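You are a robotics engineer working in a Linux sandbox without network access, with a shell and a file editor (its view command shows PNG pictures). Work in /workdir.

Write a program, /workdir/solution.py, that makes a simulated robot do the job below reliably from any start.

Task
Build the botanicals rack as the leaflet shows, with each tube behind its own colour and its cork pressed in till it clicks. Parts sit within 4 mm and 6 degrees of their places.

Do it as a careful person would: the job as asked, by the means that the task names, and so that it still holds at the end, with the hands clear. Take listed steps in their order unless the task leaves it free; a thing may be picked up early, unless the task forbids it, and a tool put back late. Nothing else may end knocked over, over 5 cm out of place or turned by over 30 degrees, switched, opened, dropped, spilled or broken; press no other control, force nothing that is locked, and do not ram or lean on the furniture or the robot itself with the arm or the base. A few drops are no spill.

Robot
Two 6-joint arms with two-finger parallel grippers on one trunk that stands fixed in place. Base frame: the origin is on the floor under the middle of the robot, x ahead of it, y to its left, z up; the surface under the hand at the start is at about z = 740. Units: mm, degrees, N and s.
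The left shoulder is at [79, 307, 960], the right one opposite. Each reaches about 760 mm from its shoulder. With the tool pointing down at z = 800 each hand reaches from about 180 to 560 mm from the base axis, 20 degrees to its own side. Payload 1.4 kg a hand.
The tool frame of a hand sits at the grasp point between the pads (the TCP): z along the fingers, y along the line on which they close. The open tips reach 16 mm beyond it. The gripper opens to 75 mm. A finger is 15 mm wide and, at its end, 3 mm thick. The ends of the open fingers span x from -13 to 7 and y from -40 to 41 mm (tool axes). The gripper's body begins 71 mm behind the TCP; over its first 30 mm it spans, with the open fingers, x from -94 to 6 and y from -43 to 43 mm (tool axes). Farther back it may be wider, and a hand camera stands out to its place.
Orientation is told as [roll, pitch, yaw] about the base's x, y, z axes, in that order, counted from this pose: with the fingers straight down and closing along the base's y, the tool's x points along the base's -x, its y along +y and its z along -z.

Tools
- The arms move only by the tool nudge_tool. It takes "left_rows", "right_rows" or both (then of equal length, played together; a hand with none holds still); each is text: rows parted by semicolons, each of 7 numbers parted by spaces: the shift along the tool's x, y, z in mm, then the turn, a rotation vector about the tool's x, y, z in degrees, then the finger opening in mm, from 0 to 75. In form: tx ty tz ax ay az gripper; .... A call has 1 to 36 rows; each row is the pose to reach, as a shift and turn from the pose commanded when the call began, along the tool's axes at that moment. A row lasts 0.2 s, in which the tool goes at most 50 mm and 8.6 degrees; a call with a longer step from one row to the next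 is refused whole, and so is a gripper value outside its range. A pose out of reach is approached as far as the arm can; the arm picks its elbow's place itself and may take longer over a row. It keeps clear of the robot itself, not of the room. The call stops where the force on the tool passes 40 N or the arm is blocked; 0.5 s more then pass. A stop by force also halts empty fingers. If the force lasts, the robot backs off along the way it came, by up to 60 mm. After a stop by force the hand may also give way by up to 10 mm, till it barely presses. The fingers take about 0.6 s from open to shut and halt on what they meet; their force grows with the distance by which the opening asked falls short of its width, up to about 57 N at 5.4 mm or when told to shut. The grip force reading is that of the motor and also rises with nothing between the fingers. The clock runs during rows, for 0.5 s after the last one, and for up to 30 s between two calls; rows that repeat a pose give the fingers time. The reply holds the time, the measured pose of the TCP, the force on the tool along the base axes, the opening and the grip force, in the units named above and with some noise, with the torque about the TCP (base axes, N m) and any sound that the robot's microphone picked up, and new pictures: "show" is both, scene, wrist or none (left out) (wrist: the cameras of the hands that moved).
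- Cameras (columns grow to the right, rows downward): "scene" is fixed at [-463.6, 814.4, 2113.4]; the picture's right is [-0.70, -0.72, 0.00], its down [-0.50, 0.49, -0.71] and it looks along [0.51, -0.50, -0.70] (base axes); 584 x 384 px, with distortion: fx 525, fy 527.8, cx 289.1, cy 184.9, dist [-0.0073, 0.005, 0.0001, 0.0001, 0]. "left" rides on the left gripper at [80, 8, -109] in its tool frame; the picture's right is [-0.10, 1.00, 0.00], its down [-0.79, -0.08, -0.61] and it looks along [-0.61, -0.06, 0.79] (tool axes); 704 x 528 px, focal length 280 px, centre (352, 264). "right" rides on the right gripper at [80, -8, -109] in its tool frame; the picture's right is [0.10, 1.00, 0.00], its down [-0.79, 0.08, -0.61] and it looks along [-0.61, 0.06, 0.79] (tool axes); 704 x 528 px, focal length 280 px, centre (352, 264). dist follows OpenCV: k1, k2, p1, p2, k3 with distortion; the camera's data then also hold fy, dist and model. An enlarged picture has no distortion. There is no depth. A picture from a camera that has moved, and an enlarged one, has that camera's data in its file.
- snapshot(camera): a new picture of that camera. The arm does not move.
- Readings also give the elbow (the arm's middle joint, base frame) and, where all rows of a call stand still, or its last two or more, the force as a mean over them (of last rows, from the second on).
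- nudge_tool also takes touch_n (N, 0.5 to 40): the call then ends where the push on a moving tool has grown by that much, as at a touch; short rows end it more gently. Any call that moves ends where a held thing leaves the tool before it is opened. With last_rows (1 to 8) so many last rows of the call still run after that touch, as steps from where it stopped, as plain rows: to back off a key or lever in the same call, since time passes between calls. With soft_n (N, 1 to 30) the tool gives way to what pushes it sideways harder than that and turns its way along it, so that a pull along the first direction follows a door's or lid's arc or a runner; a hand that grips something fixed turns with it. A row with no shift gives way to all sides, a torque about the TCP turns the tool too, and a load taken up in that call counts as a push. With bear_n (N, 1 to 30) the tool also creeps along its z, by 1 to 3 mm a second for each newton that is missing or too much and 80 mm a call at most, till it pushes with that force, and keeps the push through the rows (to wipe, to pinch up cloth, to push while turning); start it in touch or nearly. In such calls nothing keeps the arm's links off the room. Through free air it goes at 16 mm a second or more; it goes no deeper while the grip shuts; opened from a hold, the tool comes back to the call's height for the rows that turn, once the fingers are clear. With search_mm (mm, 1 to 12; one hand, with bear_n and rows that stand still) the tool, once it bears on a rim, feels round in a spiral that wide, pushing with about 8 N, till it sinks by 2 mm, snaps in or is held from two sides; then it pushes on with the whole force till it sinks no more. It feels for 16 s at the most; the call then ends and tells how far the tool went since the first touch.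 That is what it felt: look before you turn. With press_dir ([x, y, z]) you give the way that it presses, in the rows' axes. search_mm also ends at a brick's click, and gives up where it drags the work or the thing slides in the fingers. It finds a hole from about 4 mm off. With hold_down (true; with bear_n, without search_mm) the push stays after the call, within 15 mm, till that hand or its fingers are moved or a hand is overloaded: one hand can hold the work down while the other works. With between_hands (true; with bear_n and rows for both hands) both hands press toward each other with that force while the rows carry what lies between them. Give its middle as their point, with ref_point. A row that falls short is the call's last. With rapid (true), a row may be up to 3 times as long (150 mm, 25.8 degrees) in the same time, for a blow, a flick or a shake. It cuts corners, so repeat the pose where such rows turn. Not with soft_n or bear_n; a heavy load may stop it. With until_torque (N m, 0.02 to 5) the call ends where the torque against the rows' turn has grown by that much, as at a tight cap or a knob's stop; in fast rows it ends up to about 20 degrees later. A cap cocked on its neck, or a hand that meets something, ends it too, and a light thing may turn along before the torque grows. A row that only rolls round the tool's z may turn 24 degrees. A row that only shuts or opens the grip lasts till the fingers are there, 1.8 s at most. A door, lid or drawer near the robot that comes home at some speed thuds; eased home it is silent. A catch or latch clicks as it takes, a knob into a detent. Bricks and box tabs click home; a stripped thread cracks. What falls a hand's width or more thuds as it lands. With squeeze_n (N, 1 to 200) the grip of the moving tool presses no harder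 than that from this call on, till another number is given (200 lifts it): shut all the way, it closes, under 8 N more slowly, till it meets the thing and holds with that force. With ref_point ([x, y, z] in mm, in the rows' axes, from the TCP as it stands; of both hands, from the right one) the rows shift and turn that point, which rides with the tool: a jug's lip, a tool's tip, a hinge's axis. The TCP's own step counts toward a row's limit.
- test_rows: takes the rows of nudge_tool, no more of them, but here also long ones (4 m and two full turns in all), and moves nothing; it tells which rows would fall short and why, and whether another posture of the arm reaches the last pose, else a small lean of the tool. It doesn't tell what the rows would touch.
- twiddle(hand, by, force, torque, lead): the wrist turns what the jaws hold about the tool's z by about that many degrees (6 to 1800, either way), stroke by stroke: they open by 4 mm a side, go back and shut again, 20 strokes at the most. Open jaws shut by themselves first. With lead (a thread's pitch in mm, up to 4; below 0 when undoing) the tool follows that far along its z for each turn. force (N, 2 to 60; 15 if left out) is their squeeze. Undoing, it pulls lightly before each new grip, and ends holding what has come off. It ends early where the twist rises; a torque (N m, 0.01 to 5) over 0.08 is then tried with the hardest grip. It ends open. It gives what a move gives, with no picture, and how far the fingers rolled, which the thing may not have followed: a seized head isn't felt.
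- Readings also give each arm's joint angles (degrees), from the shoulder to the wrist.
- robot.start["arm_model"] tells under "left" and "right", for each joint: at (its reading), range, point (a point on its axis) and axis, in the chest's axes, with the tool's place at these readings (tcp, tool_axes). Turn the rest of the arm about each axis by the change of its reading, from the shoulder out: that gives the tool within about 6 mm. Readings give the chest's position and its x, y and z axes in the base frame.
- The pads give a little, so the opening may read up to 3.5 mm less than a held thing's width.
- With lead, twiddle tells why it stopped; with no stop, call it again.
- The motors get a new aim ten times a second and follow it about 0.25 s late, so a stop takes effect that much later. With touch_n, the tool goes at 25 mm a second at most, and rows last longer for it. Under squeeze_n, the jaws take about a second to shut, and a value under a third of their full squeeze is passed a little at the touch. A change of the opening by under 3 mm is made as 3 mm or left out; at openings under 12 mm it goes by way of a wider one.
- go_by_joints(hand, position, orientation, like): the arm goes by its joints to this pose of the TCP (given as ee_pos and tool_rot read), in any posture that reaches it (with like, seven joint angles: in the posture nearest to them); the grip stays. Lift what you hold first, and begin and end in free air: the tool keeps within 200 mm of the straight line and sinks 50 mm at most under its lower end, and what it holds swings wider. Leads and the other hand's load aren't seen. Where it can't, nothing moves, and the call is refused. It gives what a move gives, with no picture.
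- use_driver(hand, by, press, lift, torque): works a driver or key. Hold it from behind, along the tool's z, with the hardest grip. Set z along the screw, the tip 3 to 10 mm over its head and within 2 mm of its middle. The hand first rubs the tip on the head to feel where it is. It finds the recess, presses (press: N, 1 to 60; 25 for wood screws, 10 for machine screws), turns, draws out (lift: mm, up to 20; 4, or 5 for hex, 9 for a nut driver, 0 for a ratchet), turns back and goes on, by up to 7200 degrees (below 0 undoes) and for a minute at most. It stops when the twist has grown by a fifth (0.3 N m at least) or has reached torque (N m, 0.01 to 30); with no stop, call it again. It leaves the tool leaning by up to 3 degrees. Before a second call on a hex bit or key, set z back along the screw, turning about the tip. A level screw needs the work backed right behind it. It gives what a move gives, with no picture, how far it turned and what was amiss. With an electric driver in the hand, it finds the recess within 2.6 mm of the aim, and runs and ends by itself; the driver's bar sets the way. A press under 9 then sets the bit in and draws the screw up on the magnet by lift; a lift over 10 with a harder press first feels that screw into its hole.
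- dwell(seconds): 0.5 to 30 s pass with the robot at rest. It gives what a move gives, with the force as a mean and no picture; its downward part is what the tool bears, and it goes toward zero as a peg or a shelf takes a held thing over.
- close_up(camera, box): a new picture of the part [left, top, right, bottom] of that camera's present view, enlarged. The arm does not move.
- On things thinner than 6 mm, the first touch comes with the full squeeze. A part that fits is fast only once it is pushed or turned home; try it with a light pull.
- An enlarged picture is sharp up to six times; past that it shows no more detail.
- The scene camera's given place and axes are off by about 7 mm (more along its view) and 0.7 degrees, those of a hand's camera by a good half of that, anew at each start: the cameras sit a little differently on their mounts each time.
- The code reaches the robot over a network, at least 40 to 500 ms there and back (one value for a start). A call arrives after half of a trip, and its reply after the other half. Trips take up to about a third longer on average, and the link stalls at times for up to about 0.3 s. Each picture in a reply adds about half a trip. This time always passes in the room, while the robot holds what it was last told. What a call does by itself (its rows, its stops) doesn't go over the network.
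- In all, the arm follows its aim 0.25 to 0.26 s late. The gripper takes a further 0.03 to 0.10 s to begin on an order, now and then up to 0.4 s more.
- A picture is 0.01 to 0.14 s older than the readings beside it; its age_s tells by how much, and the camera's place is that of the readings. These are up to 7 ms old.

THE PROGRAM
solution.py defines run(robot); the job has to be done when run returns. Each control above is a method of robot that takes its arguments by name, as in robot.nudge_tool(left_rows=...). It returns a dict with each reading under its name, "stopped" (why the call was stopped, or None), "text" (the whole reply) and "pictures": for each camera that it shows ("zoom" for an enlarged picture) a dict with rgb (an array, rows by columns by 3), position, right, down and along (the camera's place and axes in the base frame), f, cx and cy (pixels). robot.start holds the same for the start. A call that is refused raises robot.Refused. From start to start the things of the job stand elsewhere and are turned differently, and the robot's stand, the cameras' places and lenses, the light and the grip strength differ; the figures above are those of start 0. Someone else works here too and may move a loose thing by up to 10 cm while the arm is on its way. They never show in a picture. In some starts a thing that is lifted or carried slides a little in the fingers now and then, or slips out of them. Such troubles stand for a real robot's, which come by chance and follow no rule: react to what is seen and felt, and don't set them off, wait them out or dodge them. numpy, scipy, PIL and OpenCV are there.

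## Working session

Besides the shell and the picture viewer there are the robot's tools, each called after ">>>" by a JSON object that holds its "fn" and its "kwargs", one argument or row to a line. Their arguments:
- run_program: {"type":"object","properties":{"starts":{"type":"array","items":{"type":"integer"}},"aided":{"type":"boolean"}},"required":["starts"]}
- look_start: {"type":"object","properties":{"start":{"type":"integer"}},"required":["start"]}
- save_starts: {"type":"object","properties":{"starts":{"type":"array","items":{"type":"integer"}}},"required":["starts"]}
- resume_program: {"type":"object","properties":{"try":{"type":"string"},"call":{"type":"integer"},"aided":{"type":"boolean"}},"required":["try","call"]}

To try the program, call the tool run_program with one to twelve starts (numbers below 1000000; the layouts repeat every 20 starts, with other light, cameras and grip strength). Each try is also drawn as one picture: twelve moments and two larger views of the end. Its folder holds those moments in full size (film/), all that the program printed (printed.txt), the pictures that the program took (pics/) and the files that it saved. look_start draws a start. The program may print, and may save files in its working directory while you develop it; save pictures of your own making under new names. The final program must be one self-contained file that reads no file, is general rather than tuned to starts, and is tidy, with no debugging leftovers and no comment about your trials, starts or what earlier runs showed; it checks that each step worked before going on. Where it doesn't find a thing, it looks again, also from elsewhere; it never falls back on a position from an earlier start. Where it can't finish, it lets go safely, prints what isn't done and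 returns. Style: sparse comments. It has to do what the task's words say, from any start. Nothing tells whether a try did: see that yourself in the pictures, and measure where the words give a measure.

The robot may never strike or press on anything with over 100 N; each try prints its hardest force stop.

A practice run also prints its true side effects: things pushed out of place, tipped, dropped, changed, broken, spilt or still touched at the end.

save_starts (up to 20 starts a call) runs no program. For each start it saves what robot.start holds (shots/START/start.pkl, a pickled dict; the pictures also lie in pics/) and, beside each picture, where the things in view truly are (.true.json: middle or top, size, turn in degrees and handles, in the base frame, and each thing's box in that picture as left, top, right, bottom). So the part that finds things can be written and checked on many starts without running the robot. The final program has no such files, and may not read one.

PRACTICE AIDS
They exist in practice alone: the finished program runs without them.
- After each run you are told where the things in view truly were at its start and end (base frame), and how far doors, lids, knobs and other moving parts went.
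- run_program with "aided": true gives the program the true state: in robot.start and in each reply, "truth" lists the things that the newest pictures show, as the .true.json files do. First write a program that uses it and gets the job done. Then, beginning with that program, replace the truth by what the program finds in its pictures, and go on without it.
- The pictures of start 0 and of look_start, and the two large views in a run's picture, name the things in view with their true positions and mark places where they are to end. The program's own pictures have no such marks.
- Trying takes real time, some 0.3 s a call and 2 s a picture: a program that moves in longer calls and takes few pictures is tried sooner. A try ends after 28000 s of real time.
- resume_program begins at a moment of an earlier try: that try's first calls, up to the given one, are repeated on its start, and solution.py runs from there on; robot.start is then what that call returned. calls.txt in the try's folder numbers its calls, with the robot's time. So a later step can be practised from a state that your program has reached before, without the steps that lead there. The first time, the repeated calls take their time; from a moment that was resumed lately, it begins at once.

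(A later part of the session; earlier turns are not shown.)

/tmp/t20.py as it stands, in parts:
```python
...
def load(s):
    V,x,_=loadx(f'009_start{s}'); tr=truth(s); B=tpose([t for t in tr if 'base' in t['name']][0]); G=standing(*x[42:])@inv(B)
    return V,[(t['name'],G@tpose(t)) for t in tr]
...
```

```bash
cd /workdir; ls runs; ls runs/011*; sed -n 1,400p runs/011*/log.txt | cut -c1-190 | sed -n 45,215p
```

```text
002_start5
003_start5
004_start1
005_start1
006_start0
006_start18
006_start2
006_start3
006_start6
006_start7
007_start0
007_start3
008_start0
008_start2
008_start3
008_start6
009_start20
009_start21
009_start22
009_start23
009_start24
009_start25
009_start26
009_start27
009_start28
009_start29
010_start1
011_start1
012_start1
012_start4
calls.txt
film
film.png
log.txt
pics
printed.txt
solution.py
views.pkl
  find side 0.75 [268.9 -108.9] 69.95
  find cork 1.78 [460.5 168.4] -0.00
  find cork 1.76 [475.4 334.5] 0.00
  find cork 1.75 [547.8 268.6] -0.04
  find cork 1.70 [410.0 176.4] -0.00
  find cork 1.52 [332.3 227.7] 0.00
  find cork 1.22 [298.0 168.4] 0.00
  find cork 1.12 [319.1 299.2] 0.00
PLAN side right 20
travel right [306.0 173.0 872.0]
 #27 r 11 [-36.9 269.2 113.0 -4.5 -17.8 -11.2 36.0]  -> [314.5 180.6 886.4] F [1.1 1.2 -0.4] w 36.00  
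 #28 snapshot 
  @0 stand
  stand side 0.93 94 [0.1 -0.1 0.4 1.8 -0.9 -1.2]
 #29 r 3 [8.7 -1.1 16.6 0.3 0.6 -0.7 36.0]  -> [311.8 177.8 860.8] F [0.5 0.9 -0.3] w 36.00  
 #30 r 1 [-3.6 1.9 -6.0 -0.8 -0.6 0.1 36.0]  -> [311.9 179.8 869.3] F [1.8 3.5 0.2] w 36.00  
 #31 r 1 [-0.1 -0.3 1.7 0.1 0.3 -0.1 36.0]  -> [312.1 179.3 869.5] F [0.3 -2.0 -0.9] w 36.00  
 #32 r 1 [0.1 0.3 1.9 0.1 0.1 0.1 36.0]  -> [313.7 181.0 869.8] F [-3.2 -6.4 -1.8] w 36.00  
 #33 r 6 [19.3 -1.9 45.3 0.3 0.5 -0.0 36.0] {'touch_n': 20} -> [311.4 181.6 823.8] F [0.2 -0.5 0.3] w 36.00  
 #34 r 1 [1.4 -1.1 5.0 0.3 0.1 0.1 36.0]  -> [311.7 180.5 817.0] F [-1.1 -1.9 0.8] w 36.00  
 #35 r 1 [-0.9 0.2 -1.3 -0.1 -0.2 0.1 36.0]  -> [311.0 181.2 816.7] F [-2.6 -7.4 -0.2] w 36.00  
 #36 r 1 [-1.5 -0.6 -1.5 -0.1 -0.1 0.2 36.0]  -> [312.3 180.7 817.2] F [-0.6 -2.8 -0.4] w 36.00  
 #37 snapshot 
  @1 stand
  stand side 0.93 94 [-0.1 -0.1 -0.8 0.4 1.9 0.1]
 #38 close_up 
  @2 standz
  standz side 0.93 188 [-0.3 -0.0 -1.3 0.3 1.9 -0.0]
 #39 r 1 [-1.7 -0.1 0.2 0.3 -0.1 1.2 36.0]  -> [313.3 181.2 819.5] F [2.1 4.2 -0.4] w 36.00  
 #40 r 1 [0.1 -0.4 2.0 0.3 -0.1 0.3 36.0]  -> [314.6 181.2 818.9] F [2.5 5.2 -1.4] w 36.00  
 #41 r 1 [1.1 -0.2 1.0 0.1 0.1 -0.2 36.0]  -> [313.6 180.8 815.7] F [0.8 1.6 0.5] w 36.00  
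 #42 r 1 [-1.0 0.1 -1.6 -0.0 0.0 -0.0 36.0]  -> [313.8 180.6 817.5] F [-1.5 -6.0 -0.6] w 36.00  
grasp miss [0.1 0.1 -0.1 0.2 -0.3 -0.0]
 #43 r 2 [0.0 0.0 0.0 0.0 0.0 0.0 0.0]  -> [314.2 181.5 816.9] F [0.8 1.6 0.6] w 13.30  
width 13.30
 #44 r 6 [-14.7 0.5 -37.3 -0.0 -0.0 0.0 0.0]  -> [313.4 179.1 855.5] F [-1.7 -2.0 -1.3] w 13.00  
travel right [306.0 170.0 866.0] [375.0 -186.0 855.0]
 #45 r 2 [-7.4 0.2 -18.8 -0.0 -0.0 0.0 0.0]  -> [315.4 179.6 876.9] F [-2.1 -4.2 -0.3] w 13.00  
 #46 r 13 [3.8 -370.4 6.7 7.6 -0.5 15.0 0.0]  -> [384.0 -185.2 856.3] F [1.0 0.4 -1.1] w 13.00  
 #47 snapshot 
  rack 0.95 395 [0.2 0.1 -0.0 0.7 2.9 0.5]
  held 0.96 56 [-0.5 0.2 -0.1 -0.6 -2.3 2.0] [-0.1 0.5 0.2 0.9 0.4 -2.5]
  @3 held
 #48 r 4 [0.6 0.2 15.8 -0.5 -1.0 -0.1 0.0]  -> [391.1 -183.2 842.9] F [1.4 0.2 0.7] w 13.00  
 #49 r 1 [2.2 -2.4 0.8 0.2 0.3 0.1 0.0]  -> [387.2 -186.0 839.1] F [1.1 0.6 -0.6] w 13.00  
 #50 r 1 [-2.6 0.8 -1.4 -0.0 -0.2 0.1 0.0]  -> [388.1 -186.9 839.7] F [-1.1 -0.3 -0.8] w 13.00  
lined [-0.2 -0.0 0.0 1.6 -1.2 20.4]
 #51 snapshot 
  rack 0.96 367 [0.0 -0.1 0.1 -0.2 -0.3 -0.3]
 #52 close_up 
  rack 0.94 465 [-0.1 -0.0 -0.1 0.3 -0.3 0.3]
  held 0.83 104 [0.5 -0.1 -0.0 -0.0 1.1 -0.1] [-0.0 -0.0 0.2 0.6 0.6 -2.2]
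  @4 held
 #53 r 1 [1.0 1.6 1.9 -0.0 0.3 0.0 0.0]  -> [388.9 -185.3 840.4] F [-0.7 -0.8 -0.2] w 13.00  
 #54 r 1 [1.8 -0.1 2.3 -0.0 0.5 0.1 0.0]  -> [388.7 -184.9 837.5] F [1.0 0.1 -0.9] w 13.00  
lined [0.0 0.0 -0.3 -0.5 0.6 17.9]
 #55 r 1 [1.3 -0.5 1.6 -0.1 0.0 -0.3 0.0]  -> [388.6 -184.9 836.4] F [-1.1 -1.2 -0.6] w 13.00  
creep [-0.1 -0.1 -0.2 -0.4 0.4 16.8] 0.90
 #56 r 1 [1.2 -0.5 1.7 -0.1 -0.1 -0.2 0.0]  -> [388.7 -185.1 834.6] F [0.2 1.2 0.5] w 13.00  
creep [0.2 0.2 0.2 -0.6 0.9 15.0] 1.09
 #57 r 1 [1.3 -0.3 1.6 0.3 0.2 0.1 0.0]  -> [387.3 -184.4 832.6] F [-1.7 -0.7 -0.3] w 13.00  
creep [0.2 0.1 0.3 -1.0 -0.6 13.0] 1.08
 #58 r 1 [-0.0 -0.8 2.2 0.2 0.2 0.2 0.0]  -> [387.5 -185.4 830.0] F [-0.4 0.1 -0.4] w 13.00  
creep [-0.2 0.0 -0.1 0.1 -0.7 10.4] 0.49
 #59 r 4 [4.9 0.0 12.4 -0.0 -0.0 0.0 0.0]  -> [388.1 -185.4 819.5] F [-0.6 -0.8 2.4] w 13.00  
creep [-0.3 0.0 -0.1 0.1 -0.2 -0.1] 3.34
 #60 r 1 [1.1 0.0 2.8 -0.0 -0.0 0.0 0.0]  -> [387.9 -184.2 819.1] F [-2.5 -0.1 6.0] w 13.00  
creep [-0.3 0.0 0.1 -1.0 -0.5 -0.6] 5.93
 #61 r 1 [1.1 0.0 2.8 -0.0 -0.0 0.0 0.0]  -> [388.4 -185.4 819.3] F [-2.5 -0.2 7.5] w 13.00  
creep [-0.3 0.0 -0.1 0.1 0.1 -0.3] 9.14
 #62 r 2 [0.0 0.0 0.0 0.0 0.0 0.0 22.0]  -> [387.7 -185.3 819.8] F [-0.5 -1.1 0.0] w 22.00  
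open [-0.4 -0.1 -0.0 0.2 -0.7 0.2]
 #63 r 8 [-25.0 0.0 -63.1 0.0 0.0 -0.0 22.0]  -> [388.4 -186.5 875.1] F [-0.6 -0.7 -1.0] w 22.00  
 #64 snapshot 
  rack 0.94 412 [0.1 0.1 -0.0 0.3 0.4 -0.2]
  mounted side 0.63 82 [0.4 0.0 -0.9 0.4 -0.6 0.6]
  @5 mounted
PLAN side left 10
travel right [378.0 -189.0 893.0] [230.0 -400.0 1000.0]
 #65 r 2 [-7.4 0.0 -18.6 0.0 0.0 -0.0 22.0]  -> [388.5 -186.5 894.0] F [-0.5 0.1 -1.2] w 22.00  
 #66 r 11 [79.3 -230.9 -145.8 4.0 19.6 13.4 22.0]  -> [241.0 -403.4 1005.1] F [0.2 1.2 -2.4] w 22.00  
travel left [310.0 301.0 873.0]
 #67 l 8 [-33.0 -124.4 130.2 0.9 -8.9 -7.6 36.0]  -> [324.9 297.8 876.8] F [0.4 0.1 0.9] w 36.00  
 #68 snapshot 
  @6 stand
  stand side 0.83 145 [-0.0 0.3 -0.1 -0.8 0.5 -0.2]
 #69 l 3 [3.5 0.5 16.8 -0.6 0.2 0.1 36.0]  -> [324.8 295.8 858.1] F [0.1 0.4 1.5] w 36.00  
 #70 l 1 [-1.1 1.0 -1.4 -0.1 -0.0 -0.2 36.0]  -> [324.5 296.2 858.2] F [-1.3 -0.1 0.3] w 36.00  
 #71 l 1 [-1.1 0.6 -1.3 0.0 -0.0 -0.1 36.0]  -> [323.6 297.4 858.7] F [-1.7 -0.8 -1.6] w 36.00  
 #72 l 1 [-1.2 -0.9 -0.7 0.1 -0.3 0.2 36.0]  -> [323.5 297.4 858.9] F [-0.1 -0.2 -0.6] w 36.00  
 #73 l 6 [7.6 0.9 45.9 0.3 -0.4 0.2 36.0] {'touch_n': 20} -> [328.9 298.4 816.1] F [1.4 -0.8 -0.6] w 36.00  
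 #74 l 1 [4.8 0.5 4.8 -0.2 0.5 -0.1 36.0]  -> [324.5 296.5 809.2] F [0.1 0.8 0.2] w 36.00  
 #75 l 1 [-1.2 -0.3 -1.0 0.0 0.0 -0.3 36.0]  -> [324.6 296.5 809.3] F [-0.6 0.4 0.7] w 36.00  
 #76 snapshot 
  @7 stand
  stand side 0.89 139 [0.1 -0.2 -0.3 -0.9 -1.4 2.4]
 #77 close_up 
  @8 standz
  standz side 0.88 278 [0.3 -0.0 -0.6 -1.2 -1.6 2.8]
 #78 l 1 [0.1 0.9 -3.0 0.1 -0.1 0.7 36.0]  -> [322.4 297.1 810.6] F [0.8 0.5 -1.0] w 36.00  
 #79 l 1 [-1.2 -0.6 -1.3 0.2 -0.4 0.3 36.0]  -> [323.3 297.1 812.3] F [-0.3 0.7 -0.3] w 36.00  
grasp miss [-0.1 0.1 -0.0 0.1 0.1 -0.2]
 #80 l 2 [0.0 0.0 0.0 0.0 0.0 0.0 0.0]  -> [323.4 297.2 812.5] F [1.2 0.7 0.5] w 13.30  
width 13.30
 #81 l 6 [-7.8 -1.8 -39.4 -0.0 0.0 0.0 0.0]  -> [322.0 297.9 851.1] F [0.3 0.5 -1.2] w 13.00  
travel left [307.0 302.0 871.0] [409.0 91.0 876.0] [409.0 91.0 856.0]
 #82 l 2 [-3.9 -0.9 -19.7 -0.0 0.0 0.0 0.0]  -> [322.5 297.2 871.7] F [0.1 0.8 -2.3] w 13.00  
 #83 l 9 [14.7 -237.0 2.8 7.1 1.4 32.0 0.0]  -> [422.6 82.0 884.0] F [1.9 -1.3 0.2] w 13.00  
 #84 l 1 [3.4 -1.1 4.1 -0.2 0.3 0.7 0.0]  -> [421.0 80.0 880.9] F [-0.1 0.7 -0.6] w 13.00  
 #85 l 2 [5.2 1.7 20.9 -0.1 0.1 -0.0 0.0]  -> [419.1 81.4 857.6] F [1.1 -0.6 1.0] w 13.00  
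 #86 snapshot 
  rack 0.99 380 [-0.1 -0.0 -0.1 -1.2 -4.5 -0.4]
  held 0.79 81 [0.5 -0.4 -0.5 0.3 -0.8 1.3] [0.5 -0.5 0.4 1.2 0.2 -1.5]
  @9 held
 #87 l 3 [4.0 1.0 13.7 -0.5 0.6 -0.4 0.0]  -> [418.3 81.0 842.9] F [1.4 0.1 -0.3] w 13.00  
lined [-0.0 -0.0 -0.4 0.7 0.4 21.6]
 #88 snapshot 
  rack 1.00 357 [-0.0 0.0 0.0 -0.4 0.0 -0.1]
 #89 close_up 
  rack 1.00 454 [-0.1 -0.0 0.0 -0.0 -0.0 0.0]
  held 0.82 159 [0.2 -0.2 -0.0 0.1 -0.1 0.5] [0.6 -0.7 0.4 1.4 0.3 -2.1]
  @10 held
 #90 l 1 [0.7 1.0 4.1 -0.3 0.3 -0.4 0.0]  -> [418.2 81.5 839.9] F [0.1 0.7 0.1] w 13.00  
 #91 l 1 [-0.0 0.4 1.2 -0.1 -0.0 -0.1 0.0]  -> [417.6 81.9 838.0] F [-0.5 0.0 -0.3] w 13.00  
lined [-0.1 -0.1 -0.1 0.1 -1.0 17.3]
 #92 l 1 [-0.5 0.0 2.1 -0.1 -0.1 -0.1 0.0]  -> [418.4 81.6 836.8] F [0.4 0.3 2.0] w 13.00  
creep [0.1 0.1 0.1 0.0 0.0 16.2] 0.81
 #93 l 1 [0.3 0.2 2.0 0.1 0.1 0.1 0.0]  -> [418.6 81.9 836.7] F [-0.2 0.3 1.4] w 13.00  
creep [0.1 0.0 0.2 -0.2 0.2 16.0] 2.69
 #94 l 1 [0.4 -0.1 2.0 0.0 0.1 0.2 0.0]  -> [418.8 82.1 836.4] F [-2.7 1.0 1.0] w 13.00  
creep [-0.1 0.1 0.2 -0.5 0.1 15.8] 4.43
 #95 l 1 [0.6 -0.3 1.9 0.1 -0.1 0.2 0.0]  -> [418.2 81.6 836.4] F [-1.4 1.7 3.9] w 13.00  
creep [-0.1 0.1 0.1 0.1 -0.4 15.8] 6.42
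 #96 l 1 [0.1 0.3 2.0 0.1 -0.1 0.1 0.0]  -> [418.7 82.2 836.3] F [-1.3 0.6 3.6] w 13.00  
creep [-0.1 0.1 0.2 -0.6 0.0 15.7] 8.33
 #97 l 4 [0.0 0.0 0.0 0.0 0.0 0.0 0.0] {'bear_n': 8, 'search_mm': 4, 'press_dir': [np.float64(0.191475457182528), np.float64(0.048861537518317594), np.float64(0.9802804187823408)]} -> [417.4
SEARCH [-0.2 0.4 -0.2 -2.5 -1.6 3.1] time: 131.7
 #98 l 2 [1.1 0.2 6.0 0.0 -0.0 -0.0 0.0]  -> [417.7 83.7 822.8] F [0.8 -0.2 5.1] w 13.00  
creep [-0.2 0.4 -0.2 -2.5 -1.3 2.3] 5.30
 #99 l 2 [1.0 0.2 5.2 0.0 -0.0 0.0 0.0]  -> [417.7 83.4 822.4] F [0.0 -0.6 6.6] w 13.00  
creep [-0.2 0.4 -0.2 -2.2 -1.3 1.9] 10.19
 #100 l 2 [0.0 0.0 0.0 0.0 0.0 0.0 22.0]  -> [422.3 80.9 821.4] F [1.2 -0.7 2.0] w 22.00  
open [0.9 -0.1 -0.2 0.3 4.8 0.7]
 #101 l 8 [-12.4 -1.9 -67.0 -0.0 0.0 0.0 22.0]  -> [416.3 85.7 874.3] F [-0.7 -0.4 -1.3] w 22.00  
 #102 snapshot 
  rack 0.93 399 [0.1 -0.1 0.1 -0.5 1.2 1.2]
  mounted side 0.91 110 [0.0 0.0 -1.0 -0.6 -2.3 2.5]
  @11 mounted
PLAN rail right 0
travel left [406.0 95.0 891.0] [230.0 400.0 1000.0]
 #103 l 2 [-3.6 -0.5 -19.7 -0.0 0.0 0.0 22.0]  -> [416.2 85.6 895.7] F [-0.6 0.9 -1.2] w 22.00  
 #104 l 13 [175.4 293.4 -150.9 -3.6 7.1 -25.8 22.0]  -> [242.8 398.6 1000.8] F [-0.1 -1.1 -0.8] w 22.00  
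travel right [268.0 -18.0 793.0]
 #105 r 19 [104.4 386.1 198.8 -3.4 -1.8 -108.3 70.0]  -> [275.3 -13.4 797.2] F [-1.6 -2.7 -0.1] w 69.80  
 #106 snapshot 
  @12 stand
  stand rail 0.98 209 [0.0 0.0 -0.0 2.1 0.9 -0.2]
 #107 r 3 [-5.0 2.0 14.0 0.0 -0.5 -0.4 70.0]  -> [275.1 -5.3 784.0] F [-0.2 0.3 0.9] w 69.80  
 #108 r 1 [2.6 1.6 0.5 -0.5 0.4 0.1 70.0]  -> [273.2 -8.0 783.1] F [1.0 0.4 0.8] w 69.80  
 #109 r 3 [0.2 -0.0 18.7 -0.1 -0.1 0.1 70.0] {'touch_n': 20} -> [272.1 -7.4 765.4] F [0.5 0.2 0.0] w 69.80  
 #110 r 1 [0.2 -1.1 3.0 0.2 -0.0 0.0 70.0]  -> [272.8 -7.4 761.6] F [0.9 1.9 -1.0] w 69.80  
 #111 snapshot 
  @13 stand
  stand rail 0.97 160 [0.0 -0.0 -0.2 -1.0 -1.1 -0.1]
 #112 close_up 
  @14 standz
  standz rail 0.96 321 [0.0 -0.0 -0.2 -0.9 -1.0 -0.1]
 #113 r 1 [1.1 -1.4 0.3 0.0 0.1 0.2 70.0]  -> [273.3 -8.4 760.9] F [0.6 -0.6 1.2] w 69.80  
 #114 r 1 [0.1 -0.9 -0.4 0.1 0.1 0.1 70.0]  -> [273.1 -8.5 760.7] F [-0.4 -1.0 0.5] w 69.80  
 #115 r 1 [-0.1 -1.1 -0.6 0.1 -0.0 0.1 70.0]  -> [274.6 -9.2 761.1] F [-0.7 -1.2 -0.1] w 69.80  
grasp miss [0.2 0.2 0.2 0.7 -0.5 0.2]
```

View /workdir/start0/pics/000_scene.png

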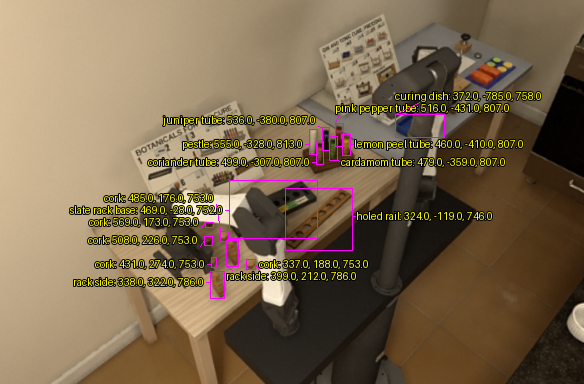

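```bash
cd /workdir; sed -n 215,330p runs/011*/log.txt | cut -c1-200; grep -n SEARCH -B1 runs/011*/log.txt | cut -c150-700 | head -20; sed -n 1,60p runs/011*/calls.txt | head -5
```

```text
grasp miss [0.2 0.2 0.2 0.7 -0.5 0.2]
 #116 r 2 [0.0 0.0 0.0 0.0 0.0 0.0 0.0]  -> [275.2 -8.7 761.1] F [0.3 1.0 0.8] w 49.70  
width 49.70
 #117 r 6 [-0.7 -0.8 -39.9 -0.0 0.0 -0.0 0.0]  -> [273.9 -11.8 793.1] F [-1.5 0.6 -2.0] w 49.70  
travel right [267.0 -20.0 870.0] [395.0 -46.0 903.0] [395.0 -46.0 883.0]
 #118 r 5 [-1.5 -1.7 -79.9 -0.0 0.1 -0.0 0.0]  -> [274.3 -12.4 873.4] F [-0.9 0.2 -0.9] w 49.70  
 #119 r 6 [24.4 -130.8 -32.1 1.1 -0.4 4.1 0.0]  -> [405.8 -38.5 911.9] F [0.1 0.9 -0.3] w 49.70  
 #120 r 1 [3.2 1.6 6.0 -0.4 0.8 -0.2 0.0]  -> [403.4 -41.5 904.2] F [-3.7 -3.1 -1.8] w 49.70  
 #121 r 2 [-0.0 -0.1 18.5 0.2 -0.1 -0.2 0.0]  -> [404.8 -41.4 887.8] F [0.2 1.1 0.4] w 49.70  
 #122 snapshot 
  rack 0.67 72 [-0.0 0.1 -0.0 0.0 0.9 0.3]
  held 0.97 127 [-0.0 0.4 0.0 0.1 0.3 0.4] [0.0 0.4 -0.0 -0.2 0.3 -0.4]
  @15 held
 #123 r 4 [0.5 0.2 16.3 -0.0 -0.4 -0.1 0.0]  -> [404.9 -40.6 872.5] F [0.3 -0.4 0.0] w 49.70  
 #124 r 1 [0.9 -0.1 0.9 -0.1 -0.3 0.4 0.0]  -> [403.0 -41.0 868.5] F [-2.8 -2.6 -1.5] w 49.70  
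 #125 r 1 [0.1 -2.1 -3.0 0.3 -0.2 0.4 0.0]  -> [404.6 -42.8 869.6] F [-1.1 -0.5 -1.2] w 49.70  
lined [0.3 0.1 -0.1 -1.4 0.3 21.1]
 #126 snapshot 
  rack 0.96 76 [-0.0 0.1 -0.1 1.1 0.4 -0.7]
  held 0.92 127 [0.1 0.0 -0.0 -0.0 0.0 0.1] [-0.1 0.4 -0.0 -0.2 0.3 -0.5]
  @16 held
 #127 r 1 [-0.0 -0.5 2.8 0.4 -0.2 -0.0 0.0]  -> [405.8 -42.3 866.4] F [1.3 0.5 -1.3] w 49.70  
lined [-0.1 -0.0 -0.0 0.5 -0.6 18.6]
 #128 r 1 [0.5 0.6 2.0 -0.1 0.0 -0.0 0.0]  -> [404.8 -42.6 863.6] F [1.3 1.5 -1.3] w 49.70  
creep [0.1 0.1 -0.0 -0.0 0.4 15.8] 0.00
 #129 r 1 [0.1 -0.3 2.0 0.1 -0.1 -0.0 0.0]  -> [405.6 -42.6 863.4] F [0.4 0.3 -0.1] w 49.70  
creep [-0.0 -0.0 -0.0 0.1 -0.4 15.6] 1.78
 #130 r 1 [0.2 0.5 2.0 -0.0 0.0 -0.0 0.0]  -> [405.7 -42.6 861.5] F [0.0 0.9 -1.4] w 49.70  
creep [-0.1 -0.1 -0.0 0.1 -0.5 13.7] 1.88
 #131 r 1 [0.1 0.6 2.0 -0.1 0.1 -0.0 0.0]  -> [405.2 -42.9 859.3] F [-0.5 0.8 -1.1] w 49.70  
creep [-0.1 -0.1 -0.0 -0.3 -0.1 11.5] 1.69
 #132 r 4 [0.5 0.5 14.5 0.0 -0.0 0.0 0.0]  -> [406.0 -43.3 848.9] F [0.6 0.6 0.3] w 49.70  
creep [-0.4 -0.3 0.1 -0.6 -1.1 1.1] 5.79
 #133 r 2 [0.1 0.2 4.1 0.0 -0.0 -0.0 0.0]  -> [405.8 -43.1 848.4] F [0.2 0.9 0.2] w 49.70  
creep [-0.4 -0.3 0.1 -0.5 -0.9 0.6] 9.38
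 #134 r 2 [0.0 0.0 0.0 0.0 0.0 0.0 58.0]  -> [405.4 -43.1 848.1] F [-0.1 -0.4 0.4] w 58.30  
open [-0.4 -0.2 0.1 -0.6 -0.5 0.3]
 #135 r 6 [-1.4 -1.4 -40.0 -0.0 0.0 -0.0 58.0]  -> [406.1 -44.1 880.4] F [0.2 -0.4 0.0] w 58.30  
 #136 snapshot 
  rack 0.90 358 [-0.5 -0.3 -0.0 1.4 -0.5 -0.5]
  mounted rail 0.88 197 [-0.3 0.3 -0.1 0.1 -0.1 -0.4]
  @17 mounted
PLAN yellow right 15
travel right [376.0 -400.0 930.0] [376.0 -400.0 910.0]
 #137 r 19 [356.3 -17.7 -67.1 17.4 -7.8 104.6 41.0]  -> [386.9 -400.8 935.7] F [1.8 0.2 0.6] w 41.40  
 #138 r 2 [6.6 -1.8 23.2 -0.2 0.5 0.3 41.0]  -> [387.7 -404.6 914.7] F [-0.2 -0.2 1.0] w 41.40  
 #139 snapshot 
  @18 stand
  stand yellow 0.80 87 [0.0 -0.1 0.0 1.9 1.5 0.5]
 #140 r 3 [4.7 -0.8 14.9 -0.3 0.4 -0.1 41.0]  -> [386.9 -406.2 899.4] F [0.7 -0.5 0.7] w 41.40  
 #141 r 5 [9.9 0.7 32.9 0.3 0.1 -0.5 41.0] {'touch_n': 20} -> [387.3 -405.1 865.2] F [-0.6 1.3 -0.3] w 41.40  
 #142 r 1 [1.1 -0.5 1.9 0.1 0.1 0.0 41.0]  -> [386.8 -404.9 862.9] F [0.6 0.4 0.3] w 41.40  
 #143 snapshot 
  @19 stand
  stand yellow 0.82 87 [0.0 -0.1 0.0 -1.1 0.2 -0.4]
 #144 close_up 
  @20 standz
  standz yellow 0.84 174 [0.0 0.0 -0.0 -1.3 -0.4 0.2]
 #145 r 1 [0.5 0.8 0.5 0.1 0.1 0.0 41.0]  -> [386.5 -405.0 862.1] F [-0.2 0.0 -0.4] w 41.40  
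 #146 r 1 [0.0 0.9 -0.2 0.1 -0.1 -0.1 41.0]  -> [387.4 -404.1 861.5] F [-0.7 -0.7 0.8] w 41.40  
 #147 r 1 [0.3 -0.2 -0.9 -0.1 -0.0 0.2 41.0]  -> [386.0 -403.8 861.2] F [1.2 -0.5 -0.2] w 41.40  
 #148 r 1 [-1.1 -0.0 -0.8 -0.0 -0.2 0.2 41.0]  -> [385.9 -403.4 861.2] F [1.1 -0.9 -0.4] w 41.40  
grasp miss [0.0 0.2 0.1 1.3 0.3 0.8]
 #149 r 2 [0.0 0.0 0.0 0.0 0.0 0.0 0.0]  -> [385.6 -403.8 861.1] F [-0.9 -0.4 -0.5] w 23.80  
width 23.80
 #150 r 6 [-11.3 -0.2 -38.4 -0.0 0.0 -0.0 0.0]  -> [384.0 -403.5 896.5] F [-1.0 0.1 -2.2] w 23.80  
travel right [374.0 -400.0 1035.0] [391.0 -72.0 977.0]
 #151 r 7 [-39.7 -0.7 -134.7 -0.0 -0.0 0.0 0.0]  -> [386.4 -402.5 1041.0] F [-1.4 -0.1 -1.6] w 23.80  
 #152 r 12 [120.5 316.8 25.7 -16.5 -0.4 -53.4 0.0]  -> [401.5 -69.4 979.0] F [-0.9 -1.6 -1.2] w 23.80  
 #153 snapshot 
  rack 0.94 436 [0.7 0.0 0.3 -1.8 -0.4 0.9]
  held 0.71 77 [1.2 -0.1 0.0 0.1 4.6 0.6] [0.1 -1.2 -0.0 -2.3 0.1 0.1]
  @21 held
 #154 r 3 [6.0 3.5 11.9 -0.2 0.6 -0.7 0.0]  -> [398.9 -67.6 965.2] F [0.6 0.4 -0.2] w 23.80  
 #155 r 1 [1.0 0.7 -1.0 0.2 -0.1 -0.0 0.0]  -> [398.3 -67.6 964.8] F [0.8 -0.1 -1.2] w 23.80  
 #156 r 1 [0.4 0.4 -1.3 0.3 -0.1 -0.0 0.0]  -> [397.4 -67.6 964.2] F [-1.1 -1.6 -1.0] w 23.80  
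lined [-0.2 -0.1 0.1 -0.0 -0.4 95.3]
 #157 snapshot 
  rack 0.99 320 [-0.0 0.2 -0.0 -0.4 0.3 -0.4]
 #158 close_up 
  rack 0.95 628 [0.0 -0.0 0.0 0.3 -0.1 0.3]
  held 0.82 123 [-0.8 -0.4 -0.0 1.0 3.4 -4.7] [0.5 -0.3 -0.1 -6.1 -0.1 5.8]
  @22 held
 #159 r 2 [4.5 -0.6 -3.5 -0.6 -1.1 0.2 0.0]  -> [392.9 -70.7 967.0] F [2.0 2.0 -1.4] w 23.80  
 #160 r 1 [0.0 -0.7 0.7 -0.4 0.1 0.4 0.0]  -> [393.2 -71.1 966.5] F [-0.6 -1.0 -1.3] w 23.80  
lined [-0.0 -0.0 0.1 -0.2 -0.2 93.2]
 #161 r 1 [0.4 -0.2 2.0 0.0 -0.0 0.1 0.0]  -> [393.9 -70.9 966.6] F [0.1 0.5 -0.9] w 23.80  
creep [0.2 -0.0 0.1 0.1 0.9 93.3] 2.12
 #162 r 1 [1.1 0.1 1.8 0.0 0.2 0.1 0.0]  -> [393.0 -71.0 964.0] F [-0.3 0.6 -0.8] w 23.80  
creep [-0.0 0.2 -0.3 -0.6 -0.3 90.7] 1.51
 #163 r 1 [0.3 -0.3 2.0 0.1 -0.0 -0.4 0.0]  -> [392.2 -70.8 959.9] F [-2.6 -2.2 -2.2] w 23.80  
creep [-0.2 0.1 -0.1 -1.0 -1.3 86.6] 0.00
 #164 r 1 [-0.2 -0.9 2.2 0.1 -0.2 -0.1 0.0]  -> [392.9 -71.5 960.1] F [-0.2 0.7 -0.7] w 23.80  
creep [-0.2 0.1 -0.3 -0.0 -1.1 86.8] 2.21
 #165 r 1 [-0.0 0.1 2.1 -0.0 -0.2 -0.3 0.0]  -> [394.2 -70.7 957.6] F [0.5 -0.3 0.2] w 23.80  
creep [0.4 0.1 0.1 -0.0 1.7 84.4] 1.77
 #166 r 11 [20.2 0.2 62.2 0.1 0.4 0.1 0.0]  -> [404.5 -62.4 951.3] F [-1.9 -2.2 21.1] w 23.80  
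creep [7.7 0.3 0.2 -1.5 30.0 79.8] 62.61
 #167 r 4 [0.0 0.0 0.0 0.0 0.0 0.0 0.0] {'bear_n': 8, 'search_mm': 4, 'press_dir': [np.float64(0.2913192227942068), np.float64(-0.012099084875502783), np.float64(0.956549383239444)]} -> [403.0 -61.3 9
SEARCH [8.1 -0.0 0.8 -2.8 30.2 81.4] time: 236.1
 #168 r 10 [30.4 -2.4 54.0 0.1 8.1 0.8 0.0]  -> [412.4 -56.5 922.3] F [0.2 -1.2 19.3] w 23.40  
creep [6.8 -0.0 -0.5 -0.6 37.9 50.4] 31.41
 #169 r 4 [0.0 0.0 0.0 0.0 0.0 0.0 0.0] {'bear_n': 8, 'search_mm': 4, 'press_dir': [np.float64(0.15399161469140127), np.float64(-0.012892071743013024), np.float64(0.9879880450141658)]} -> [412.3 -58.6
SEARCH [4.5 -0.2 -0.5 1.4 31.9 47.1] time: 255.7
 #170 r 7 [26.5 0.7 23.7 -0.3 4.5 -0.5 0.0]  -> [409.4 -59.5 914.6] F [1.2 0.2 18.0] w 23.40  
creep [5.4 -0.1 0.3 0.1 30.9 42.3] 23.31
 #171 r 4 [0.0 0.0 0.0 0.0 0.0 0.0 0.0] {'bear_n': 8, 'search_mm': 4, 'press_dir': [np.float64(0.07636957167233716), np.float64(-0.01655486196182789), np.float64(0.9969421372717743)]} -> [412.1 -61.9 
SEARCH [2.2 0.3 1.2 2.6 25.0 41.0] time: 274.8
 #172 r 6 [22.2 3.5 20.4 0.3 2.2 1.2 0.0]  -> [406.8 -62.9 906.5] F [3.4 1.2 12.5] w 23.40  
creep [4.4 0.3 1.0 0.5 24.7 34.0] 15.00
 #173 r 4 [0.0 0.0 0.0 0.0 0.0 0.0 0.0] {'bear_n': 8, 'search_mm': 4, 'press_dir': [np.float64(0.038499056819746615), np.float64(-0.012868382271422084), np.float64(0.9991757740066122)]} -> [406.7 -63.
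SEARCH [0.4 -0.1 -1.1 1.9 16.1 31.1] time: 293.6
 #174 r 5 [15.9 1.3 11.6 -0.1 0.4 -1.1 0.0]  -> [402.3 -64.6 894.3] F [4.2 1.8 7.6] w 23.40  
creep [2.1 -0.3 -0.4 1.3 15.2 21.3] 2.31
 #175 r 3 [11.0 0.5 1.5 -0.3 2.1 -0.4 0.0]  -> [401.0 -65.3 891.0] F [5.6 2.5 7.4] w 23.40  
creep [2.1 -0.3 -0.2 1.1 13.8 18.0] 1.03
), np.float64(0.9802804187823408)]} -> [417.4 83.7 823.6] F [0.0 -0.8 0.2] w 13.00 stopped in row 4 (left hand): it sank and bears again, or is held from two sides; the commanded pose is now the measured one the left tool went since the first touch: [-1.6, 1.1, -13.6] | stopped in row 4 (left hand): it sank and bears again, or is held from two sides; the commanded pose is now the measured one


783), np.float64(0.956549383239444)]} -> [403.0 -61.3 952.7] F [2.3 0.3 9.5] w 23.40  the right tool went since the first touch: [-0.2, 0.0, -0.5]


3024), np.float64(0.9879880450141658)]} -> [412.3 -58.6 919.7] F [2.2 -0.1 8.2] w 23.40  the right tool went since the first touch: [0.7, -0.8, -4.0]


789), np.float64(0.9969421372717743)]} -> [412.1 -61.9 914.1] F [2.8 2.5 8.5] w 23.40  the right tool went since the first touch: [0.7, -1.2, -3.3]


22084), np.float64(0.9991757740066122)]} -> [406.7 -63.1 904.4] F [2.5 0.8 7.1] w 23.40  the right tool went since the first touch: [0.4, -1.6, -3.1]


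485), np.float64(0.9605441977671814)]} -> [404.4 -104.1 880.4] F [1.2 1.8 12.1] w 24.10  the right tool went since the first touch: [0.8, 0.3, 0.0] | stops so far: 1, the hardest at 62 N


4632), np.float64(0.9581972067052477)]} -> [427.5 32.1 954.1] F [-3.2 -3.1 9.8] w 23.40  the right tool went since the first touch: [-0.4, 2.7, 0.2] | stops so far: 2, the hardest at 90 N

1 1.9 s nudge_tool
2 4.4 s nudge_tool
3 4.6 s snapshot
4 6.9 s nudge_tool
5 7.1 s snapshot
```

```bash
cd /workdir; grep RES runs/012_start1/log.txt | cut -c1-170; cat /tmp/t35.py
```

```text
RES start drift [-0.0 -0.1 0.0 -0.2 0.5 -0.4] unseen [0.0 -0.0 -0.0 0.0 -0.0 0.0] F [-0.4 0.0 1.0]
RES cmd (0, 4, 0) [-0.0 -0.1 -0.1 -0.7 2.5 -0.0]
RES a drift [-0.1 -0.0 0.0 -0.0 0.0 -0.1] unseen [0.0 0.0 0.2 0.0 -1.9 0.1] F [-1.3 -2.6 -0.2]
RES dwell [-0.0 -0.1 -0.1 -0.8 2.3 -0.2]
RES b drift [-0.1 -0.0 0.0 0.0 0.2 -0.1] unseen [0.0 0.0 0.2 0.1 -1.8 0.1] F [-1.3 -1.5 -0.5]
RES cmd (0, -4, 0) [0.0 -0.1 0.1 -0.2 -2.4 0.5]
RES a drift [-0.0 0.0 -0.0 0.2 0.6 -0.3] unseen [-0.0 -0.0 -0.0 -0.1 0.1 0.2] F [-0.4 -0.2 0.8]
RES cmd (4, 0, 0) [-0.0 0.4 0.0 4.6 0.5 3.9]
RES a drift [-0.0 0.0 -0.0 -0.0 0.1 -0.3] unseen [0.0 0.0 -0.0 0.3 0.1 0.4] F [1.2 0.7 0.9]
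RES dwell [-0.0 0.4 0.0 4.6 0.5 3.9]
RES b drift [-0.0 0.0 -0.0 -0.0 0.1 -0.3] unseen [0.0 0.0 -0.0 0.3 0.1 0.5] F [0.5 0.8 -0.5]
RES cmd (-4, 0, 0) [0.0 -0.5 -0.0 -4.3 0.1 -2.9]
RES a drift [-0.0 0.0 -0.0 0.1 0.1 -0.1] unseen [-0.0 -0.0 -0.0 0.0 -0.0 0.1] F [-2.3 -1.1 -0.2]
RES cmd (0, 0, -4) [-0.0 0.3 -0.1 0.3 0.1 -1.9]
RES a drift [-0.0 -0.0 0.0 -0.0 0.4 -0.2] unseen [0.0 0.0 0.1 0.2 -0.4 0.3] F [-0.9 -0.5 -1.1]
RES dwell [-0.0 0.3 -0.1 0.3 0.1 -1.8]
RES b drift [-0.0 -0.0 0.0 -0.1 0.4 -0.3] unseen [0.0 0.0 0.1 0.2 -0.4 0.3] F [-0.7 0.4 0.0]
RES cmd (0, 0, 4) [0.0 -0.2 0.1 -0.8 -0.3 0.5]
RES a drift [-0.1 -0.0 -0.0 0.1 -0.0 0.0] unseen [0.0 0.0 0.0 -0.1 0.3 0.0] F [-1.0 -0.2 0.5]
RES cmd (0, 10, 0) [-0.2 0.0 -0.1 0.1 8.7 -0.0]
RES a drift [-0.1 -0.0 0.0 0.2 0.2 -0.2] unseen [0.0 -0.0 0.2 -0.1 -1.7 0.1] F [-1.6 -0.9 0.6]
RES cmd (0, -10, 0) [0.1 -0.3 -0.1 -1.1 -7.4 -0.3]
RES a drift [0.1 0.0 0.0 -0.2 -0.1 0.3] unseen [-0.0 0.0 -0.0 0.1 0.2 0.3] F [1.6 2.7 1.3]
RES cmd (0, 0, -20) [0.1 0.9 0.0 4.3 -0.8 -13.8]
RES a drift [-0.0 0.1 0.1 0.2 0.2 0.4] unseen [0.0 0.0 -0.1 0.2 0.5 0.4] F [0.4 0.3 -0.2]
RES cmd (0, 0, 20) [0.0 -1.3 -0.0 -5.5 -0.1 11.6]
RES a drift [0.0 -0.0 0.1 0.1 -0.9 -0.2] unseen [0.0 -0.0 -0.0 -0.0 -0.0 -0.1] F [-2.6 -2.4 0.0]
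RES vert 3 -1 [0.9 -0.2 -30.7] F [0.1 0.1 0.4]
RES vert 3 1 [-2.2 -1.8 22.4] F [-0.8 -0.4 -0.6]
RES vert 3 -1 [2.5 1.5 -22.0] F [0.3 0.6 0.1]
RES vert 3 1 [-2.4 -1.4 22.1] F [-0.3 -0.8 -0.7]
RES vert 8 -1 [2.2 1.5 -22.8] F [-0.7 -0.1 -0.2]
RES vert 8 1 [-1.6 -1.5 22.3] F [-0.9 -0.2 -0.1]
RES vert 8 -1 [1.4 0.9 -23.4] F [-1.2 -0.3 0.8]
RES vert 8 1 [-1.7 -1.0 23.0] F [-1.1 0.5 0.0]
import sys; sys.path.insert(0,'/workdir/dev')
from lib import *
K=loadk('011_start1'); ims=[]
SW=shift(z=100)@step_grid(np.arange(-5,5.1,.2),np.arange(-1.4,1.5,.2),[0],[0],[0],[0])@shift(z=-100)
for i,tilt in ((33,20),(27,15),(21,15)):
    v,z=unk(K[i]),unk(K[i+1]); h=GRIPS[TUBE].hold(tilt); T=inv(h); c=adjoint(inv(h))
    for w in (v,z): w.cam=w.mount
    T1=snap([z],T,tube_edges,SW,(),.7)
    f=fit_pose([v,z],T1,tube_edges,c.T@spread([.6,4,.6],[1.5,.7,1.5])@c,(2,2),(),T)
    T2=snap([v],T,tube_edges,SW,(),.7)
    print(i,(inv(T)@T1)[:3,3],(inv(T)@T2)[:3,3],round(f.good,2),dstep(f.T@h),(inv(T)@f.T)[:3,3]); ims.append(overlay(z,f.T,tube_edges)[100:400,200:500])
show(ims,3,s=1.5)
```

```bash
cd /workdir; python3 - <<'E'
import json
d=json.load(open('shots/0/pics/000_scene.true.json'))
print({k:v for k,v in d.items() if k!='things'})
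for t in d['things']:
    if t['name'] in('pestle','juniper tube','slate rack base','holed rail'): print(t)
E
grep RES runs/012_start4/log.txt | grep unseen | cut -c1-130 | head -14; cat /tmp/t33.py
```

```text
{'time_s': 0.0}
{'name': 'slate rack base', 'centre': [469.0, -28.0, 752.0], 'size': [320.0, 100.0, 24.0], 'yaw': -102.0, 'tilt': 0, 'foot_top_z': [740.0, 764.0], 'box': [229, 180, 317, 238]}
{'name': 'holed rail', 'centre': [324.0, -119.0, 746.0], 'size': [320.0, 50.0, 12.0], 'yaw': 94.0, 'tilt': 0, 'foot_top_z': [740.0, 752.0], 'box': [285, 188, 352, 250]}
{'name': 'juniper tube', 'centre': [536.0, -380.0, 807.0], 'size': [25.0, 25.0, 125.0], 'yaw': -111.0, 'tilt': 0, 'foot_top_z': [745.0, 870.0], 'box': [322, 127, 329, 150]}
{'name': 'pestle', 'centre': [555.0, -328.0, 813.0], 'size': [26.0, 25.0, 137.0], 'yaw': -111.0, 'tilt': 0, 'foot_top_z': [745.0, 882.0], 'box': [309, 129, 317, 154]}
RES start drift [0.1 0.0 0.1 0.1 0.1 0.2] unseen [0.0 -0.0 0.0 -0.0 -0.0 -0.0] F [1.7 0.9 -0.1]
RES a drift [0.0 0.0 -0.0 -0.2 0.2 -0.0] unseen [0.1 -0.0 0.2 0.2 -1.8 -0.0] F [0.0 -0.1 0.2]
RES b drift [0.0 -0.1 0.1 -0.2 0.2 -0.0] unseen [0.1 -0.0 0.2 0.2 -1.8 -0.0] F [0.6 -0.5 0.1]
RES a drift [0.1 -0.1 0.0 -0.4 0.2 -0.3] unseen [0.0 -0.0 -0.0 0.4 -0.0 0.0] F [-1.2 0.3 0.0]
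RES a drift [0.0 -0.0 0.0 -0.2 0.1 -0.0] unseen [0.0 0.0 -0.0 0.3 -0.3 0.0] F [1.5 0.8 -0.5]
RES b drift [0.0 -0.0 0.0 -0.3 0.3 -0.2] unseen [0.0 0.0 -0.0 0.3 -0.3 0.0] F [-0.3 0.3 -0.6]
RES a drift [-0.0 -0.0 0.1 0.0 -0.2 -0.1] unseen [0.0 -0.0 0.0 0.2 -0.2 -0.0] F [-1.2 -0.2 -0.5]
RES a drift [0.0 0.0 0.0 0.1 0.5 -0.2] unseen [0.0 -0.0 0.0 0.2 -0.6 0.2] F [-0.8 -0.4 -1.0]
RES b drift [0.0 0.0 0.0 0.1 0.4 -0.3] unseen [0.0 -0.0 0.0 0.2 -0.6 0.2] F [-0.2 -0.9 -0.5]
RES a drift [-0.0 -0.0 -0.0 -0.2 0.1 -0.0] unseen [0.0 -0.0 0.0 -0.0 -0.4 -0.0] F [-0.3 0.4 -0.2]
RES a drift [0.0 -0.1 0.0 0.0 -0.0 0.1] unseen [0.0 -0.0 0.3 0.1 -2.2 0.2] F [-0.5 -1.2 -0.3]
RES a drift [0.0 0.0 0.1 -0.2 0.2 0.3] unseen [-0.0 -0.0 0.0 -0.0 -0.1 -0.1] F [-1.1 -0.1 -0.8]
RES a drift [-0.0 0.0 -0.0 0.1 0.1 0.1] unseen [0.0 0.0 0.0 -0.1 0.1 0.4] F [-1.4 0.4 -1.3]
RES a drift [-0.0 -0.0 0.0 -0.3 0.4 -0.1] unseen [0.0 -0.0 0.1 0.1 -0.6 0.1] F [-2.7 -1.7 1.3]
import sys,time; sys.path.insert(0,'/workdir/dev'); sys.path.insert(0,'/tmp')
from lib import *
class FA:
    def __init__(s,st,h): s.hand=h; s.chain=Chain(st,h)
    def room(s,T): return s.chain.solve(T)[1]
NM={'juniper':'blue','coriander':'brown','pink':'pink','lemon':'yellow','cardamom':'green','pestle':'white'}
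def world(s):
    tr=truth(s); g=lambda n:[tpose(t) for t in tr if n in t['name']]
    base=Thing(BASE,g('rack base')[0]); W=dict(base=base,rail=Thing(RAIL,g('holed')[0]),sides=[Thing(SIDE,T) for T in g('rack side')],corks=[Thing(CORK,T) for T in g('cork')])
    W['tubes']=[Thing(PESTLE if k=='pestle' else TUBE,g(k)[0],v) for k,v in NM.items() if g(k)]
    c=np.mean([t.pose()[:3,3] for t in W['tubes']],0); W['block']=Thing(BLOCK,standing(c[0],c[1],yaw_of(W['tubes'][0].pose())))
    W['all']=[base,W['rail'],W['block']]+W['sides']+W['corks']+W['tubes']
    return W
def plan(arms,things,cands,goal,rise):
    best=(-99,)
    for th in cands:
        g=GRIPS[th.kind]; sol=solids_of(things,th)
        for a in arms:
            for tilt in g.tilts:
                h=g.hold(tilt); p=best_stance(a,th.kind,th.pose(),h,g.width+g.slack,sol,rise[0])
                if p[1] is None: continue
                q=best_stance(a,th.kind,goal,h,g.width+RELEASE,sol,rise[1])
                w=min(p[0],q[0])+.2*(p[0]+q[0])-abs(tilt-g.best)/8
                if w>best[0]: best=(w,th,a,tilt,p[0],q[0])
    return best
if __name__=='__main__':
  for s in range(20):
    st=pickle.load(open(f'/workdir/shots/{s}/start.pkl','rb')); arms=[FA(st,h) for h in HANDS]; W=world(s); B=W['base'].pose(); t=time.time(); o=[]
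    def do(cands,goal,rise):
        b=plan(arms,W['all'],cands,goal,rise)
        th=b[1] if len(b)>1 else cands[0]
        o.append(f"{b[2].hand[0]}{b[3]}:{min(b[4:]):.0f}" if len(b)>1 else 'XX'); th.put(goal); cands.remove(th)
    for x in sorted((-140,140),key=lambda x:(B@shift(x))[1,3]): do(W['sides'],B@shift(x,0,8),(60,50))
    do([W['rail']],B@shift(0,0,85),(60,50)); o.append('|')
    pe=W['tubes'][-1]
    for th in W['tubes'][:-1]: do([th],B@shift(HOLES[LABELS.index(th.name)],0,8),(60,110))
    o.append('|')
    for x in sorted(HOLES[:5],key=lambda x:(B@shift(x))[1,3]):
        if W['corks']: do(W['corks'],B@shift(x,0,8+114),(60,45))
    do([pe],B@shift(105,0,8),(60,110))
    print(s,*o,round(time.time()-t,1))
```

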